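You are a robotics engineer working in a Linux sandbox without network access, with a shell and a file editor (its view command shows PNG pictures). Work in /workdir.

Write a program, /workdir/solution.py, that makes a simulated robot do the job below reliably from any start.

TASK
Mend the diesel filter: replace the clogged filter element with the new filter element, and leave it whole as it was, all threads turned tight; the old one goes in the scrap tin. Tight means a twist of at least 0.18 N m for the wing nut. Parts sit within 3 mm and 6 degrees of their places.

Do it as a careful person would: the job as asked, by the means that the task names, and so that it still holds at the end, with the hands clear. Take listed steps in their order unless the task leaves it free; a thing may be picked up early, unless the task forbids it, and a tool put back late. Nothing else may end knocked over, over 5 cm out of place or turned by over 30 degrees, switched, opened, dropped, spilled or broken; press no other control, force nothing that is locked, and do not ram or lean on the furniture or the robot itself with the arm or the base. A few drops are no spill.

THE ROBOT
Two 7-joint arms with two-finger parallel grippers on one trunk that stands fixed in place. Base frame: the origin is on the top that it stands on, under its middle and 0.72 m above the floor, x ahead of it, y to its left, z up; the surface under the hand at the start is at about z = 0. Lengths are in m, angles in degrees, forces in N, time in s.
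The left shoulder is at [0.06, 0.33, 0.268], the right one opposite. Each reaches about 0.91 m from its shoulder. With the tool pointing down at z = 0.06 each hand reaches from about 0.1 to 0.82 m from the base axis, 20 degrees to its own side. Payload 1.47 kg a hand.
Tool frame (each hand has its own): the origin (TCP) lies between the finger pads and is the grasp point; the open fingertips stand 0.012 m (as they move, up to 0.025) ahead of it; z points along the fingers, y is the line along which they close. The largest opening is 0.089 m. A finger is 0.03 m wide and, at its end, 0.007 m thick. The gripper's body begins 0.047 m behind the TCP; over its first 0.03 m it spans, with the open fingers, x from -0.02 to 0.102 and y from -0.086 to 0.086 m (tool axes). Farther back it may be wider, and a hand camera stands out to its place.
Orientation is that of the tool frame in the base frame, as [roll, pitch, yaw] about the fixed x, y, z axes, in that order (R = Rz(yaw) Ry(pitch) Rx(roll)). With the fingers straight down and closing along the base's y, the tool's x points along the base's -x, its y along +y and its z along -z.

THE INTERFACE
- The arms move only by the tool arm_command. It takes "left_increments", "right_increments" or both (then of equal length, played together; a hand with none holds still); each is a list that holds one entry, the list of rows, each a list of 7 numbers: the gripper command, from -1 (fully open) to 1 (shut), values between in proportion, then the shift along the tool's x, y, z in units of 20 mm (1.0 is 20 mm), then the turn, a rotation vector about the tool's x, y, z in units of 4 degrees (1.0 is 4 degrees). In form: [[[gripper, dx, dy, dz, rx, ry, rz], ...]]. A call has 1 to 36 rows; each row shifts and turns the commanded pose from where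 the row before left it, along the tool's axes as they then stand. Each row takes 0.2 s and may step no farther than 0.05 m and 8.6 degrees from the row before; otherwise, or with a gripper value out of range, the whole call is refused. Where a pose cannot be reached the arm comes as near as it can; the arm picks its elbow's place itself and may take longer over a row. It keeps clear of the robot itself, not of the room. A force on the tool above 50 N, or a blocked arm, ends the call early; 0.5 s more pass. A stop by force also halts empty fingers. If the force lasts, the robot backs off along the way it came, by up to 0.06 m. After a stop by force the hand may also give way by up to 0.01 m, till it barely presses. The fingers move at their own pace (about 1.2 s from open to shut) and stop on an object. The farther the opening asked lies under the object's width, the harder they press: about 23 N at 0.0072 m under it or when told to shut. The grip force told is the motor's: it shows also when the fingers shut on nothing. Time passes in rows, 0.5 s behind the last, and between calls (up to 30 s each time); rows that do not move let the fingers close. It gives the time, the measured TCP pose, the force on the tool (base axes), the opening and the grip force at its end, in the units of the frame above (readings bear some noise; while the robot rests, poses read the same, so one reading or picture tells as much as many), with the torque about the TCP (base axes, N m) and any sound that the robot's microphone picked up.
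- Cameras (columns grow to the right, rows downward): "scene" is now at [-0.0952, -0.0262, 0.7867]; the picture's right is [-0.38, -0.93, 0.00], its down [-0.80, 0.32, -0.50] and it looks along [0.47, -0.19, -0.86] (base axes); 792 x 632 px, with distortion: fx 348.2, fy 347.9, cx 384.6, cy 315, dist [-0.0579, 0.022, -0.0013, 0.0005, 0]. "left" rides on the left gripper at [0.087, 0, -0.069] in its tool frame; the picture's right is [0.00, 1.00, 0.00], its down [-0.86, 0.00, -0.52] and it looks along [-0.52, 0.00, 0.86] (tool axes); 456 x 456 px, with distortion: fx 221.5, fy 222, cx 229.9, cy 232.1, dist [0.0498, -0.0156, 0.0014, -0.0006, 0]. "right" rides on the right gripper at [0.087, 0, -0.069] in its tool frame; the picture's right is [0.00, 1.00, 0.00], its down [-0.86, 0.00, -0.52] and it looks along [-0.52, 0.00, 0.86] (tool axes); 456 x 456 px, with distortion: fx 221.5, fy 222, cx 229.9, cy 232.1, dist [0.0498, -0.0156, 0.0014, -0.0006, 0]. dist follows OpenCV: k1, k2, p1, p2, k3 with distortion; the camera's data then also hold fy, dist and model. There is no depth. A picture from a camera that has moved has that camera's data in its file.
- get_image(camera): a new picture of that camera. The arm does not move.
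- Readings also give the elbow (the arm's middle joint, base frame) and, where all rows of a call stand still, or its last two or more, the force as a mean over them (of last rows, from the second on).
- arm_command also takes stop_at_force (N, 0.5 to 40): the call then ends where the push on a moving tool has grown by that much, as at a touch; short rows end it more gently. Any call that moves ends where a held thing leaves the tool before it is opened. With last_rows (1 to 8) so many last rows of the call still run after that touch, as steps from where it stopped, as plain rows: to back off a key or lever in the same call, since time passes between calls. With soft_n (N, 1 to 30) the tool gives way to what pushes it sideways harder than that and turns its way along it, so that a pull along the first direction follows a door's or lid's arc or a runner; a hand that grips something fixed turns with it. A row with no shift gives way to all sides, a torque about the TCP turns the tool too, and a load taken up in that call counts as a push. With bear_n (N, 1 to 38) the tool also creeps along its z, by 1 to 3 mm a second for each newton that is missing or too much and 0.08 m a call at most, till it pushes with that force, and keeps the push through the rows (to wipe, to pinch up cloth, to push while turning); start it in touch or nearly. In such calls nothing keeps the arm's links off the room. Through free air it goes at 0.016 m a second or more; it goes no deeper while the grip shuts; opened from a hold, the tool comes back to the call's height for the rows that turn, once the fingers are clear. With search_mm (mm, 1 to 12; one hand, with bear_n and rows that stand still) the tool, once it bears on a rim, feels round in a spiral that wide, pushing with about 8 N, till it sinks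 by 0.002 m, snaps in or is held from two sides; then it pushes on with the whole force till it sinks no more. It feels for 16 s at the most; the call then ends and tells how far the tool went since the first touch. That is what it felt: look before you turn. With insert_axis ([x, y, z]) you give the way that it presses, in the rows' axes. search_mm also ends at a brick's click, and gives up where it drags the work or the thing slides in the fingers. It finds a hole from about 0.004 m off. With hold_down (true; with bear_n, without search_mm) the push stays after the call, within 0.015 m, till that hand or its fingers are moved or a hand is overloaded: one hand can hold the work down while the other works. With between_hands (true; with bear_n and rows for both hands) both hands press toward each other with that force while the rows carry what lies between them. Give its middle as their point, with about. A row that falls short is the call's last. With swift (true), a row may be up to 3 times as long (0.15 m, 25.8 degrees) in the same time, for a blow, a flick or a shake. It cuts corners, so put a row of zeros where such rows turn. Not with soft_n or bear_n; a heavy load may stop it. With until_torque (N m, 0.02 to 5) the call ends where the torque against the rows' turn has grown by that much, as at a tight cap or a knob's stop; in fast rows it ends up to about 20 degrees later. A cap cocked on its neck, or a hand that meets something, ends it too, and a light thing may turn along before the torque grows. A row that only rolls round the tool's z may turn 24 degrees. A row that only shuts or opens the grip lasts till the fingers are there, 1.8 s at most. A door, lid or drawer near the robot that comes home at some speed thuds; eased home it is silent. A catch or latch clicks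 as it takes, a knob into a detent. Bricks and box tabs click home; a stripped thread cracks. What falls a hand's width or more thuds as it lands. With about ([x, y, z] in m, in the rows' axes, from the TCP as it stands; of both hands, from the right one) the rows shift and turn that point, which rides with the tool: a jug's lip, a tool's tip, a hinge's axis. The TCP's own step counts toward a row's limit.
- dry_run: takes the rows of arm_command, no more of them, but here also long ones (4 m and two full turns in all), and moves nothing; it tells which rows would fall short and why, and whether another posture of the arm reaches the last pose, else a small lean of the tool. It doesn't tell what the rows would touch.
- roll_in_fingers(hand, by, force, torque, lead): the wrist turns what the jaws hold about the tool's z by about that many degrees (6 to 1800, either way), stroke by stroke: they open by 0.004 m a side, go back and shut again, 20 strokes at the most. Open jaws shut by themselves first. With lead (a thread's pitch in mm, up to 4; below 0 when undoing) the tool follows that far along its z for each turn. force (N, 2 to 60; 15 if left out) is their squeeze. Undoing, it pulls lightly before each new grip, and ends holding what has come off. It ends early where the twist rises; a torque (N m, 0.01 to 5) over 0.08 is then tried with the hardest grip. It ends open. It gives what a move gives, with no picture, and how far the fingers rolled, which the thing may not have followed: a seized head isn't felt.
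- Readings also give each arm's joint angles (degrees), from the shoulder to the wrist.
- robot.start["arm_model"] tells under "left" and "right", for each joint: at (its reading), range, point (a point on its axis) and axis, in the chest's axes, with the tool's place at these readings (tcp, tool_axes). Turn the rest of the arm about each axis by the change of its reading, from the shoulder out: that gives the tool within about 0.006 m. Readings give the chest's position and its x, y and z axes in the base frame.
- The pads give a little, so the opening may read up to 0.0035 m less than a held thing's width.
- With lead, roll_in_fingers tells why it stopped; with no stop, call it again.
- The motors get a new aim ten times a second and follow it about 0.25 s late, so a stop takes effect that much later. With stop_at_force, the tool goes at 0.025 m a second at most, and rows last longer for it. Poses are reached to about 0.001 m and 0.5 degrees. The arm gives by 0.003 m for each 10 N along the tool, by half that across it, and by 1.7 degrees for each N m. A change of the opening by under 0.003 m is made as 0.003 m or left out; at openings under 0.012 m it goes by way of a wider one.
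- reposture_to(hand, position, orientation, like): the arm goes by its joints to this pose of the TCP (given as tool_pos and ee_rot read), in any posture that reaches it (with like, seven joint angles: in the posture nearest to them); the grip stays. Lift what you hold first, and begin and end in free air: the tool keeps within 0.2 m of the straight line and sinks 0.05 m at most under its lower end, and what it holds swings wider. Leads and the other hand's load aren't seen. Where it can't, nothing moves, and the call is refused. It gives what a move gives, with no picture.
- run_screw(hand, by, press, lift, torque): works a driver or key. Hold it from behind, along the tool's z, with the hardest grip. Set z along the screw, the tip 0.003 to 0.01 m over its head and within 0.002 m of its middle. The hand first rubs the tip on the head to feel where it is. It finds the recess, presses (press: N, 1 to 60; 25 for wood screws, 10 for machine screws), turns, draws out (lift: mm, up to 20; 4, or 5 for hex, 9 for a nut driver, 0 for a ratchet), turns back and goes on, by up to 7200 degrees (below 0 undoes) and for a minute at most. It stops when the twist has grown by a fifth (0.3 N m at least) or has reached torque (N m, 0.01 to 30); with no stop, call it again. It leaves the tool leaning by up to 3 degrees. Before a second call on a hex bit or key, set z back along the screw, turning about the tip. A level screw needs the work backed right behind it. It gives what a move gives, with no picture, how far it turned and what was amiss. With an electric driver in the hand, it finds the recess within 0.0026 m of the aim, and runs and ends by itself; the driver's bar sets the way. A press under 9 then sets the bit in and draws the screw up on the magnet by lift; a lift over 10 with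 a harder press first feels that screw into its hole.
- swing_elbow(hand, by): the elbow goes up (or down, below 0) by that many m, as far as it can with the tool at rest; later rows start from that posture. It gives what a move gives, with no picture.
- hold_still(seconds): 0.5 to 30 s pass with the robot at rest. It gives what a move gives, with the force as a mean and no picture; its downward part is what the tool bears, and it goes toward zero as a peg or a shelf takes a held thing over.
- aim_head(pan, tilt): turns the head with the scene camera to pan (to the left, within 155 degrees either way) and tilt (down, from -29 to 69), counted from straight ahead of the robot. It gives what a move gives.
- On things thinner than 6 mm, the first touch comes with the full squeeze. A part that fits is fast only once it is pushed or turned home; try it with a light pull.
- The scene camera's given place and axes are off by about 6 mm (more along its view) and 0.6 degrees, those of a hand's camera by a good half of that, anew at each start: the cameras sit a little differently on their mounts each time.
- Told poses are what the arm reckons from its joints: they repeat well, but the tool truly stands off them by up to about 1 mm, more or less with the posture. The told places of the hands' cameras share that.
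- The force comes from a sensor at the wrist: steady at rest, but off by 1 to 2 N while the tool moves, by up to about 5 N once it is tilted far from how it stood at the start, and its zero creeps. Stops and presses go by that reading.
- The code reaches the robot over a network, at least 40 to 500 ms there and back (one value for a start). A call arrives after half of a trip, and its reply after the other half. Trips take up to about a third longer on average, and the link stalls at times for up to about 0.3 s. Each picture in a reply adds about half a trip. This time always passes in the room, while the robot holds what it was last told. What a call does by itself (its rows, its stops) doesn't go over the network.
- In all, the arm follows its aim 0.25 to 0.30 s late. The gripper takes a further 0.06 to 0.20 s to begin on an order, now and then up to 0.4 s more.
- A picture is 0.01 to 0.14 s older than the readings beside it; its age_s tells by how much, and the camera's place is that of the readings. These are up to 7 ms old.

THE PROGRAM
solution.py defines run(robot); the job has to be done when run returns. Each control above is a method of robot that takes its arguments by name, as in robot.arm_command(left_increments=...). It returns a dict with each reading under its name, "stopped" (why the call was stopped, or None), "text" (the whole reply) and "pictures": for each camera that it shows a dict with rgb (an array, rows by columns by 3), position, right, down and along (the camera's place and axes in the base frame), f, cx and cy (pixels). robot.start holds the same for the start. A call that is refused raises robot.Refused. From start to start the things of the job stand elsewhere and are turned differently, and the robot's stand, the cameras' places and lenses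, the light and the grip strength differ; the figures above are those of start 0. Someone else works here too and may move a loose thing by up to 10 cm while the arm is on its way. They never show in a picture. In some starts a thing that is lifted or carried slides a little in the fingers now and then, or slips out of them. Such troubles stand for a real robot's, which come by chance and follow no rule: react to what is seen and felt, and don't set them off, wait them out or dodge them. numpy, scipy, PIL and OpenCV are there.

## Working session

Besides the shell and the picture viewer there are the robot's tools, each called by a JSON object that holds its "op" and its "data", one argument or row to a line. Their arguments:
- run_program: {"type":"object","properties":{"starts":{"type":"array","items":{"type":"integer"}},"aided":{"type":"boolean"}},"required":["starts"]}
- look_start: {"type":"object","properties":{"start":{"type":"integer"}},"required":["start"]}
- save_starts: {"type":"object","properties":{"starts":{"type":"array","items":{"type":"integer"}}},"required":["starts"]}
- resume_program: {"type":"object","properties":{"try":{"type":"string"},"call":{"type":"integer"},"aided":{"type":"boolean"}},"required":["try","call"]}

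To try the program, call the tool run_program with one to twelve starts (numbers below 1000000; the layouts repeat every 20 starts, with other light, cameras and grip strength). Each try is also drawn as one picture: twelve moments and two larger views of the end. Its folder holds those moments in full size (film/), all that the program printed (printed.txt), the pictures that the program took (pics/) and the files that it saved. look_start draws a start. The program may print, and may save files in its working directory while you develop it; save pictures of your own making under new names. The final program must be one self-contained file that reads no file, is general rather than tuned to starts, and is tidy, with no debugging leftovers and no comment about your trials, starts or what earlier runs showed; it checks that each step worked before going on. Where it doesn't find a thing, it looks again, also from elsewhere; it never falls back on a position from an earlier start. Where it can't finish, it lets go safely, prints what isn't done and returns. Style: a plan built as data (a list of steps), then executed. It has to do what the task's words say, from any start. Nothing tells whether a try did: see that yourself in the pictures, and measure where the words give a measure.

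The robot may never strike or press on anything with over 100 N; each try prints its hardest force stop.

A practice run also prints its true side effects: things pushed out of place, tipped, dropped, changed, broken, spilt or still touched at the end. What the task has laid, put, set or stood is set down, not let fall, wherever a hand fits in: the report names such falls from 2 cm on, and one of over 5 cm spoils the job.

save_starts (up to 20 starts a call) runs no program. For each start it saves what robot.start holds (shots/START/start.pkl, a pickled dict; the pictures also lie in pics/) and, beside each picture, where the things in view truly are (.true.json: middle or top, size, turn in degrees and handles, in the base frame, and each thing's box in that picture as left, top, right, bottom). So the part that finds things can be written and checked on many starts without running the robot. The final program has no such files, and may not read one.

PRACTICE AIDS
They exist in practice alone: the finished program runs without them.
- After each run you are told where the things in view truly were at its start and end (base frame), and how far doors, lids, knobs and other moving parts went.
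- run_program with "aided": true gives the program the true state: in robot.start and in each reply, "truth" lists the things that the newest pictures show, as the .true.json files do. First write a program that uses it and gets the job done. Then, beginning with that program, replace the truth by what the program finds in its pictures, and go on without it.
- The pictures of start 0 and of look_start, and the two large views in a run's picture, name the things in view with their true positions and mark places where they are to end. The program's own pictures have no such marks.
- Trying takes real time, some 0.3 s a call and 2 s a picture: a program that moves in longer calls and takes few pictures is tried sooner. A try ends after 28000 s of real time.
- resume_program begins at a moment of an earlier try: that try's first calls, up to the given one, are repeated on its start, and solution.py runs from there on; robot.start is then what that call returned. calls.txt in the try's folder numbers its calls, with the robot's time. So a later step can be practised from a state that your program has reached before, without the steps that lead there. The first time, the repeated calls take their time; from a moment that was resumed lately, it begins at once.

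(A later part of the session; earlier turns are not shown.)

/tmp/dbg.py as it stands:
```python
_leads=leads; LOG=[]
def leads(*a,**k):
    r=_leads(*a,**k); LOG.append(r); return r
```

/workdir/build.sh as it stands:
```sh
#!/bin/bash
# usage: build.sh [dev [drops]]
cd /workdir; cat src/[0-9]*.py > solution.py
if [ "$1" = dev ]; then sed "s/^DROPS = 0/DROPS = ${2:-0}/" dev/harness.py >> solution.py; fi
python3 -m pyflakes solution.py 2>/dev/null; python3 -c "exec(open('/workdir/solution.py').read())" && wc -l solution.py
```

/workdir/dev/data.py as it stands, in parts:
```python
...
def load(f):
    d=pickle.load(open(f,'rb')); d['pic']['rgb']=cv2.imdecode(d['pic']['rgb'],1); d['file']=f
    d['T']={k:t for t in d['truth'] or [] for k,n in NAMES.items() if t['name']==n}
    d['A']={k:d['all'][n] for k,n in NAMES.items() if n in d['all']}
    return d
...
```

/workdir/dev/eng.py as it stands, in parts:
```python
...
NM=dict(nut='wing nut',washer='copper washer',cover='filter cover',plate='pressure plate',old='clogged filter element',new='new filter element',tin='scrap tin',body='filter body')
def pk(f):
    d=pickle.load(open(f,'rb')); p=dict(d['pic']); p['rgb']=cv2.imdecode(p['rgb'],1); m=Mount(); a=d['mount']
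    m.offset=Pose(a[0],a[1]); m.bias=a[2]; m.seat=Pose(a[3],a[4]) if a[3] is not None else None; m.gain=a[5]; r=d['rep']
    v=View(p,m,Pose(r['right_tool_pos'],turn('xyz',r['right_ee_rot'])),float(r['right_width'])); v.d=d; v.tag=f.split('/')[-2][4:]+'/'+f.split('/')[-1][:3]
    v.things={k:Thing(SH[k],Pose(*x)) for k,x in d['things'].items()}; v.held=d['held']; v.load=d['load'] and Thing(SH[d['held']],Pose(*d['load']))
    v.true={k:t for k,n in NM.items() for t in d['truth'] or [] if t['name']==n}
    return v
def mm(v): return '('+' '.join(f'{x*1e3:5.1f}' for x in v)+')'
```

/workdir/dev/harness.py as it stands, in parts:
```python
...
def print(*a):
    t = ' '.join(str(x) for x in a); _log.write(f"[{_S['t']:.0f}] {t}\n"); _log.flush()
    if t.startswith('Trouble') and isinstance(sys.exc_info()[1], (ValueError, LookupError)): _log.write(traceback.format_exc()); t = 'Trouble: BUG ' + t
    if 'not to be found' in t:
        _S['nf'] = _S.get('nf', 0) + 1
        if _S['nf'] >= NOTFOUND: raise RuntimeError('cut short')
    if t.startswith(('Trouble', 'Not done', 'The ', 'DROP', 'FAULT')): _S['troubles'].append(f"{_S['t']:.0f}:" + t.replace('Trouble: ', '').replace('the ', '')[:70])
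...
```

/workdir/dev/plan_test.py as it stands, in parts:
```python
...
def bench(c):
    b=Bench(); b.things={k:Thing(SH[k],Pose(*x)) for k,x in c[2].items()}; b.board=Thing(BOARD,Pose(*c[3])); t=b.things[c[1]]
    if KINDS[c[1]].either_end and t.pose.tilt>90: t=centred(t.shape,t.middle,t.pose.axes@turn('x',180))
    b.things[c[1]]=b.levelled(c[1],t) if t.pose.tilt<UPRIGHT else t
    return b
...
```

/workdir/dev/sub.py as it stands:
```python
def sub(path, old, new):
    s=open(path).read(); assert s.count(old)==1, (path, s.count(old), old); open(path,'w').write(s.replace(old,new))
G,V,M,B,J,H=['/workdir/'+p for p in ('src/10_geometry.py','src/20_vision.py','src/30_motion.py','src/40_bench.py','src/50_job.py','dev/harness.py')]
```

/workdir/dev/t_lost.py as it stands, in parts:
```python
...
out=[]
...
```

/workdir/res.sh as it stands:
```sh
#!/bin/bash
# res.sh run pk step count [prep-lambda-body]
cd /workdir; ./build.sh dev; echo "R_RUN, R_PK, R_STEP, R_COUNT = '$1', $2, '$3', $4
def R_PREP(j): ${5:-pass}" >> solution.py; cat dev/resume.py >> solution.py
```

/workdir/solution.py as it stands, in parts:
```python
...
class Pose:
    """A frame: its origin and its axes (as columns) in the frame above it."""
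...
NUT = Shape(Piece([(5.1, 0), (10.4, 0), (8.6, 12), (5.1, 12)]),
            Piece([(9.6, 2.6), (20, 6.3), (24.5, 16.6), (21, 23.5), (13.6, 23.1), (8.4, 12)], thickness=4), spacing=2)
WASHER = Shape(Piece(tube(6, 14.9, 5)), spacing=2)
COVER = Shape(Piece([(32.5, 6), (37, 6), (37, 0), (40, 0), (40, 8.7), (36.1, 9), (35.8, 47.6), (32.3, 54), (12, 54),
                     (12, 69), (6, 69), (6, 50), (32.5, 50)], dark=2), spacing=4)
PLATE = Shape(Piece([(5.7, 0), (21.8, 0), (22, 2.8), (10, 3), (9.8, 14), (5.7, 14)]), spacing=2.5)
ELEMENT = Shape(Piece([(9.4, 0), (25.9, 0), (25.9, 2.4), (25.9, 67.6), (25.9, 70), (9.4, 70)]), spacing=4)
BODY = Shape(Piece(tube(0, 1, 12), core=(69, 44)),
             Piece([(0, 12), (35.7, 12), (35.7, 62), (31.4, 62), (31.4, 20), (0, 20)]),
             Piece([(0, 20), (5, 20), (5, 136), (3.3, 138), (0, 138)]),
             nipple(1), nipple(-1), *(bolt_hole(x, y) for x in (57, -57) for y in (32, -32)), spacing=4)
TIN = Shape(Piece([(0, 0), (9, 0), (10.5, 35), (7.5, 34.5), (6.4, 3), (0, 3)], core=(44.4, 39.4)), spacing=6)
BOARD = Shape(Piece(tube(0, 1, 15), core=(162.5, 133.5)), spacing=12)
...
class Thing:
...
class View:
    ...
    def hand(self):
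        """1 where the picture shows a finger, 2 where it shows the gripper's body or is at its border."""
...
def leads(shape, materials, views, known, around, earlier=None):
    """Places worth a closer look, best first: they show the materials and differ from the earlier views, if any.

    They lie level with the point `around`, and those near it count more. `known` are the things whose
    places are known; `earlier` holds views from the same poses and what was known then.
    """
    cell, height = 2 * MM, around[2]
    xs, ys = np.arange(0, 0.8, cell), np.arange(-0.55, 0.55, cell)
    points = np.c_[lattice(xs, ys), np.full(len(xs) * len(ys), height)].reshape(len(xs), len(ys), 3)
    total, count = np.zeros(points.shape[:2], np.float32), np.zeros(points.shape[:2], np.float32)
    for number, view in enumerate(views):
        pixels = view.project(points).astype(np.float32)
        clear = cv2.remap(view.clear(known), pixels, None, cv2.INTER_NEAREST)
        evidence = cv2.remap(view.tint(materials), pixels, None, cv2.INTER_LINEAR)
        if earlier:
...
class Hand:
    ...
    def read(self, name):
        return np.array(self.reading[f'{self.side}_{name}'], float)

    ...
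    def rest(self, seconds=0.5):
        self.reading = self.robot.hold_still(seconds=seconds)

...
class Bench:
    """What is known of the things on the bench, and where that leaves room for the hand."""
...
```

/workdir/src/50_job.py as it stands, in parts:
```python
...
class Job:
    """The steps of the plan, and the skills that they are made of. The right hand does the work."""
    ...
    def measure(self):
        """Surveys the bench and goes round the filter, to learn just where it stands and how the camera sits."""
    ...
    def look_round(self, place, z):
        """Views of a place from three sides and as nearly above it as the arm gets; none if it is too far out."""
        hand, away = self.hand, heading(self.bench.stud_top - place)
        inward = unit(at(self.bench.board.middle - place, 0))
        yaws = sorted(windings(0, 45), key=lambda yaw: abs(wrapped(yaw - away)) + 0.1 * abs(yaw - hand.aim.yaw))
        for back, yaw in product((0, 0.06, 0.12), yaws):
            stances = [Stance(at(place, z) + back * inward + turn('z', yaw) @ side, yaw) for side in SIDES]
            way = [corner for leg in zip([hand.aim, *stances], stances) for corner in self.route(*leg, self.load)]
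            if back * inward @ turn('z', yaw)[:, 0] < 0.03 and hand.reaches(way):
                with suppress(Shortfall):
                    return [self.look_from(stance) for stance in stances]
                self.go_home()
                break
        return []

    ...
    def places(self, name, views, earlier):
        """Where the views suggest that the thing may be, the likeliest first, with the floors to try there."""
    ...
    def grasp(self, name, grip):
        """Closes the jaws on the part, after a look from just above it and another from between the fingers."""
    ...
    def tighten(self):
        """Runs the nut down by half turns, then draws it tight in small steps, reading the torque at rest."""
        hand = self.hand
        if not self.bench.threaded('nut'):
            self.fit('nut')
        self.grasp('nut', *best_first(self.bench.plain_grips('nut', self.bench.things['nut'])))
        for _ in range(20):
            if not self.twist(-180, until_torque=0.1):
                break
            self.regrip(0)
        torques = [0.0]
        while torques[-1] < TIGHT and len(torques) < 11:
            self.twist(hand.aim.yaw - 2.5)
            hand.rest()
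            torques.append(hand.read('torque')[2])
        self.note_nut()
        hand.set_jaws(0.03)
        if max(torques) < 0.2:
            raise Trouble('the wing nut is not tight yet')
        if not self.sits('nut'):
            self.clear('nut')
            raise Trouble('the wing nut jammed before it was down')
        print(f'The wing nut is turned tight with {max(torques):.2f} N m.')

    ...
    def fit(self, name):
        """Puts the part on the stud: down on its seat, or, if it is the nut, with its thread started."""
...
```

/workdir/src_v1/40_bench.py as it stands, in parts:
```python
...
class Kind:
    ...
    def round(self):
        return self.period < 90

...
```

```bash
cd /workdir && cat > /tmp/e3.py <<'EOF'
exec(open('/workdir/dev/sub.py').read())
sub(J,'''            self.fit('nut')
        self.grasp('nut', *best_first''','''            self.fit('nut')
        hand.rest(1)
        zero = hand.read('torque')[2]
        self.grasp('nut', *best_first''')
sub(J,'''            torques.append(hand.read('torque')[2])
''','''            torques.append(hand.read('torque')[2] - zero)
''')
sub(V,'''    They lie level with the point `around`, and those near it count more. `known` are the things whose
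    places are known; `earlier` holds views from the same poses and what was known then.
''','''    They lie level with the point `around`, and those near it count more. `known` are the things whose
    places are known; `earlier` holds views from the same poses and what was known then. On the board
    a thing only has to stand out from the wood.
''')
sub(J,'''        """Views of a place from three sides and as nearly above it as the arm gets; none if it is too far out."""''',
'''        """Views of a place from three sides and as nearly above it as the arm gets; none if it doesn't get there."""''')
EOF
python3 /tmp/e3.py; ./build.sh; awk 'length>120' solution.py; grep -n "def places" -A26 src/50_job.py
cat > dev/t_new.py <<'EOF'
exec(open('/workdir/dev/eng.py').read())
if len(sys.argv)>1:
    for _f in sorted(glob.glob('/workdir/src_v1/[0-9]*.py')): exec(compile(open(_f).read(),_f,'exec'))
    SH=dict(nut=NUT,washer=WASHER,cover=COVER,plate=PLATE,old=ELEMENT,new=ELEMENT,body=BODY,tin=TIN,board=BOARD)
import collections; C=collections.Counter()
for log in G('0[123]*/log.txt'):
    run=log.split('/')[-2]; f=G(run+'/*locate_new.pk')
    if run<'016' or not f or not G(run+'/001_measure.pk'): continue
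    try:
        k=pk(f[0]); vs=[pk(x) for x in G(run+'/*measure.pk')[:4]]; true=np.array(k.d['all'][NM['new']]['centre'])
    except Exception as e: continue
    for v in vs: v.mount=k.mount
    j=Job.__new__(Job); j.bench=Bench(); j.bench.things=k.things; j.bench.board=Thing(BOARD,Pose(*k.d['board']))
    P=j.places('new',vs,None); r=next((i for i,p in enumerate(P) if np.abs((p[0]-true)[:2]).max()<0.03),99); C[r]+=1
    if r: print(run,r,mm(true),[mm(p[0]) for p in P])
print(C)
EOF
(python3 dev/t_new.py > /tmp/n_new.txt; python3 dev/t_new.py old > /tmp/n_old.txt) & python3 dev/t_lost.py /tmp/new.pkl /tmp/dbg.py; wait; tail -n 12 /tmp/n_new.txt /tmp/n_old.txt
```

```text
1870 solution.py
231:    def places(self, name, views, earlier):
232-        """Where the views suggest that the thing may be, the likeliest first, with the floors to try there."""
233-        bench, kind = self.bench, KINDS[name]
234-        if name == 'tin':
235-            spots = patch(bench.board.middle, 0.22, 0.005)
236-            tins = scan(TIN, kind.materials, views, spots, kind.attitudes, (0, 0.008, BOARD.height), 3)
237-            return [(tin.middle, LOW_FLOORS) for tin in tins]
238-        around, found = at(bench.board.middle, 0.008 + 0.45 * kind.shape.height), []
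239-        if earlier:
240-            now, then = ([thing for key, thing in known.items() if key != 'body']
241-                         for known in (bench.things, earlier[1]))
242-            points, heats = leads(kind.shape, kind.materials, views, around, now, bench.board, (earlier[0], then))
243-            found = [(point, LOW_FLOORS) for point in points[heats > 0.08][:6]]
244-            if 'tin' in bench.things:
245-                found.insert(int(np.sum(heats[:3] > 0.15)), (bench.things['tin'].middle, LOW_FLOORS, 0.035))
246-            perches = bench.seat(name).pose.origin[2] + PERCHES
247-            on_filter = bench.stud_top, perches[perches < bench.stud_top[2] + 0.003], 0.04
248-            found.insert(int(np.sum(heats[:1] > 0.25)), on_filter)
249-        points = leads(kind.shape, kind.materials[:1], views, around, bench.others(), bench.board)[0]
250-        points = [point for point in points[:3] if all(length(point - other) > 0.03 for other, *_ in found)]
251-        return found + [(point, LOW_FLOORS) for point in points]
252-
253-    def search(self, name):
254-        """The places to try for a thing: where it was last, what a survey suggests, and what a wider one does."""
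255-        if name in self.lost:
256-            yield [self.lost.pop(name)]
257-        self.views = self.views or self.survey(STATIONS)
581 581
True nut [(0, 12), (1, 1)]
True washer [(0, 12), (2, 1)]
True cover [(0, 14), (99, 1)]
True plate [(0, 4)]
True old [(0, 4), (2, 1), (3, 1)]
True new [(0, 7), (3, 1)]
False nut [(0, 35), (1, 4), (2, 10)]
False washer [(0, 35), (2, 1)]
False plate [(0, 17)]
('15_105/028', 'nut', False, 2) (449.3 102.0  26.8) 8
('16_121/027', 'nut', False, 2) (397.3 156.4  26.7) 9
('16_121/035', 'nut', False, 2) (397.3 156.4  26.7) 9
('16_122/035', 'new', True, 3) (512.0 -126.0  35.0) 4
('16_139/032', 'nut', False, 2) (395.8 104.7  26.8) 9
('17_145/030', 'nut', False, 2) (444.9 108.6  26.7) 9
('17_145/048', 'old', True, 3) (151.0 -50.0  30.0) 6
('17_149/025', 'nut', False, 2) (446.1  56.9  26.7) 9
('17_149/025', 'washer', False, 2) (256.3  40.5  17.4) 8
('17_150/031', 'cover', True, 99) (-271.0 -826.0 -686.0) 5
('22_120/104', 'washer', True, 2) (231.0   9.0  18.0) 10
('22_145/028', 'nut', False, 2) (428.8 -102.5  26.8) 9
('23_161/028', 'nut', False, 2) (402.8 162.1  26.8) 7
('23_161/042', 'nut', False, 2) (402.8 162.1  26.8) 8
('23_165/028', 'nut', False, 2) (429.2 -104.0  26.8) 8
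('30_188/032', 'old', True, 2) (297.0 -60.0  54.0) 7
==> /tmp/n_new.txt <==
Counter({0: 25})

==> /tmp/n_old.txt <==
Counter({0: 25})
```

```bash
cd /workdir && cat dev/resume.py; ls runs | grep 031; sed -n 410,420p runs/031_start385/calls.txt
```

```text
# ---- DEV resume: state from a pk file
import glob as _glob
_SH = dict(nut=NUT, washer=WASHER, cover=COVER, plate=PLATE, old=ELEMENT, new=ELEMENT, body=BODY, tin=TIN)
def _view(f, m):
    d = pickle.load(open(f, 'rb')); p = dict(d['pic']); p['rgb'] = cv2.imdecode(p['rgb'], 1); r = d['rep']
    return View(p, m, Pose(r['right_tool_pos'], turn('xyz', r['right_ee_rot'])), float(r['right_width'])), d
_init = Job.__init__
def _restored(j, robot):
    _init(j, robot); m = j.hand.mount
    d = pickle.load(open(_glob.glob(f'/workdir/runs/{R_RUN}/{R_PK:03d}_*.pk')[0], 'rb')); a = d['mount']
    m.offset = Pose(a[0], a[1]); m.bias = a[2]; m.seat = Pose(a[3], a[4]); m.gain = a[5]
    j.bench.things = {k: Thing(_SH[k], Pose(*x)) for k, x in d['things'].items()}; j.bench.board = Thing(BOARD, Pose(*d['board']))
    V = [_view(_glob.glob(f'/workdir/runs/{R_RUN}/{k:03d}_*.pk')[0], m) for k in (1, 2, 3, 4)]
    j.stock = [v for v, _ in V], {k: Thing(_SH[k], Pose(*x)) for k, x in V[-1][1]['things'].items()}
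    aim = j.hand.aim; q7 = j.hand.read('joint angles')[6]; yaw = aim.yaw
    j.hand.aim = aim.but(yaw=yaw + 360 * round((-127 - q7 - yaw) / 360), opening=j.hand.opening)
    _T.update(d['all']); _S['n'] = 200; R_PREP(j)
Job.__init__ = _restored
PLAN[:] = PLAN[[i for i, s in enumerate(PLAN) if R_STEP in s[0]][0]:][:R_COUNT]
031_start301
031_start322
031_start343
031_start364
031_start385
031_start406
031_start427
031_start448
031_start469
031_start490
410 650.8 s arm_command
411 652.3 s arm_command
412 653.1 s arm_command
413 653.2 s get_image
414 654.0 s dry_run
415 654.1 s dry_run
416 654.9 s arm_command
417 659.1 s arm_command
418 660.6 s arm_command
419 660.7 s get_image
420 663.5 s hold_still
```

```bash
cd /workdir && ./res.sh 032_start385 70 'start the wing nut' 3 "V = [_view(_glob.glob(f'/workdir/runs/{R_RUN}/{k:03d}_*.pk')[0], j.hand.mount) for k in (34, 35, 36, 37)]; j.stock = [v for v, _ in V], {k: Thing(_SH[k], Pose(*x)) for k, x in V[-1][1]['things'].items()}"; python3 -c "
import pickle; d=pickle.load(open('/workdir/runs/032_start385/070_fit_nut.pk','rb')); print({k:v[0].round(3) for k,v in d['things'].items()})"
```

```text
1971 solution.py
{'body': array([0.351, 0.09 , 0.015]), 'nut': array([0.453, 0.111, 0.015]), 'tin': array([ 0.228, -0.066,  0.015]), 'old': array([ 0.228, -0.066,  0.019]), 'new': array([0.351, 0.09 , 0.035]), 'plate': array([0.351, 0.091, 0.105]), 'cover': array([0.351, 0.091, 0.07 ]), 'washer': array([0.351, 0.091, 0.14 ])}
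```

{"op": "resume_program", "data": {
  "try": "031_start385",
  "call": 413
}}

```text
start 385: the program ran to its end; ended at 1073 s after 245 calls; force stops 0; side effects: none; picture: runs/033_start385/film.png
truly, at the start (base frame, m): new filter element middle [0.437, -0.025, 0.05], turned 175.0 degrees; filter cover middle [0.35, 0.091, 0.106], turned -90.0 degrees; copper washer middle [0.35, 0.091, 0.143], turned -90.0 degrees; wing nut middle [0.35, 0.091, 0.157], turned -90.0 degrees; scrap tin middle [0.19, -0.064, 0.028], turned 114.0 degrees; rubber seal middle [0.371, -0.209, 0.033], turned -90.0 degrees; filter body middle [0.35, 0.091, 0.084], turned -90.0 degrees; rubber seal middle [0.429, -0.209, 0.033], turned -90.0 degrees; rubber seal middle [0.313, -0.209, 0.033], turned -90.0 degrees; filter board middle [0.35, 0.016, 0.008], turned -90.0 degrees; rubber seal middle [0.255, -0.209, 0.033], turned -90.0 degrees; dust ring middle [0.371, -0.289, 0.033], turned -90.0 degrees; dust ring middle [0.429, -0.289, 0.033], turned -90.0 degrees; dust ring middle [0.313, -0.289, 0.033], turned -90.0 degrees; dust ring middle [0.255, -0.289, 0.033], turned -90.0 degrees; thick short bolt middle [0.502, 0.319, 0.011], turned 67.0 degrees
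truly, at the end (base frame, m): new filter element middle [0.351, 0.09, 0.07], turned 176.0 degrees; filter cover middle [0.351, 0.09, 0.106], turned -90.0 degrees; copper washer middle [0.351, 0.09, 0.142], turned -90.0 degrees; wing nut middle [0.35, 0.09, 0.157], turned 77.0 degrees; clogged filter element middle [0.228, -0.068, 0.054], turned -107.0 degrees; scrap tin middle [0.227, -0.068, 0.033], turned 117.0 degrees; filter body middle [0.35, 0.09, 0.084], turned -90.0 degrees; filter board middle [0.35, 0.016, 0.008], turned -90.0 degrees; rubber seal middle [0.371, -0.209, 0.033], turned -90.0 degrees; rubber seal middle [0.313, -0.209, 0.033], turned -90.0 degrees; rubber seal middle [0.429, -0.209, 0.033], turned -90.0 degrees; rubber seal middle [0.255, -0.209, 0.033], turned -90.0 degrees; dust ring middle [0.371, -0.289, 0.033], turned -90.0 degrees; dust ring middle [0.313, -0.289, 0.033], turned -90.0 degrees; dust ring middle [0.429, -0.289, 0.033], turned -90.0 degrees; dust ring middle [0.255, -0.289, 0.033], turned -90.0 degrees
truly, parts that move: ball stud turns from 0 (shut) to 22 (open) degrees: -0 at the start, -0 to -0 on the way, -0 at the end
660:wing nut is not where it was | 1049:The wing nut is turned tight with 0.26 N m. | 1073:The filter is mended. t=1073
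```

```bash
cd /workdir && grep -v "reckon\|twist\|felt\|  #" runs/033_start385/log.txt | cut -c1-170 | head -20; ./build.sh && cp solution.py final_v2.py && grep -c "DEV\|pickle\|truth" solution.py
```

```text
[0] STEP fit_nut call None cpu 2
[0]  grasp nut (453.3 110.8 53.0) y-135 l0 w20
[660]   sighted p200 False nut e=0.10 c=-1.21 x=395 at (456.0 110.6 26.8) tilt 0 | true d=(3.0 -0.4 -0.2) tilt 0
[660] Trouble: the wing nut is not where it was
[668]   regrouped; truth {'nut': ([0.453, 0.111, 0.027], 0)}
[678]   inspect p203 False (453.3 110.8 26.8) nut e=0.21 c=-1.08 x=696 at (483.2 134.8 18.5) tilt 158 | true d=(30.2 23.8 -8.5) tilt 0
[702]   places nut ['(456.0 34.0)', '(350.7 90.6)', '(228.0 -66.4)', '(670.0 -34.0)', '(32.0 -16.0)', '(678.0 -94.0)'] [0.453, 0.111, 0.027]
[712]   inspect p210 False (456.0 34.0 18.6) nut e=0.62 c=-0.65 x=768 at (453.6 33.8 26.7) tilt 1 | true d=(0.6 -77.2 -0.3) tilt 0
[731]   REPOSTURE [ 12.   38.1  80.3  73.5 -37.9  97.2 -95.6] (320.7 160.6 350.0) y0 l0 w89
[733]    ->  [  58.8   16.6    4.1   75.9   -1.2   87.5 -117.2]
[738]   inspect p213 False (350.7 90.6 153.0) nut e=0.24 c=-0.30 x=1009 at (331.2 92.8 143.6) tilt 91 | true d=(-121.8 -18.2 116.6) tilt 0
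[773]   inspect p216 False (228.0 -66.4 32.5) nut e=0.24 c=0.13 x=738 at (198.3 -71.9 31.4) tilt 71 | true d=(-254.7 -182.9 4.4) tilt 0
[773]   dry right hand would fall short: row 5, 6, 7, 11, 12 (row 5: the arm is stretched; short by 0.01 m and 3.0 degrees; no clear posture reaches the
[773]   dry right hand would fall short: row 12, 13 (row 12: the arm is stretched; short by 0.103 m and 0.0 degrees; no clear posture reaches the last p
[773]   dry right hand would fall short: row 4, 5, 6, 7, 10, 11 (row 4: the arm is stretched; short by 0.061 m and 15.0 degrees; no clear posture reache
[773]   dry right hand would fall short: row 4, 5, 6, 7 (row 4: the arm is stretched; short by 0.083 m and 14.0 degrees; another posture of the arm reac
[773]   dry right hand would fall short: row 4, 5, 6, 7, 8, 9, 10 (row 4: the arm is stretched; short by 0.016 m and 0.0 degrees; another posture of the
[773]   dry right hand would fall short: row 4, 5, 6, 7, 8, 9 (row 4: the arm is stretched; short by 0.065 m and 6.0 degrees; another posture of the arm
[773]   dry right hand would fall short: row 4, 5, 6 (row 4: the arm is stretched; short by 0.035 m and 6.0 degrees; another posture of the arm reaches 
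[773]   dry right hand would fall short: row 7, 8, 9 (row 7: the arm is stretched; short by 0.029 m and 0.0 degrees; another posture of the arm reaches 
1870 solution.py
0
```

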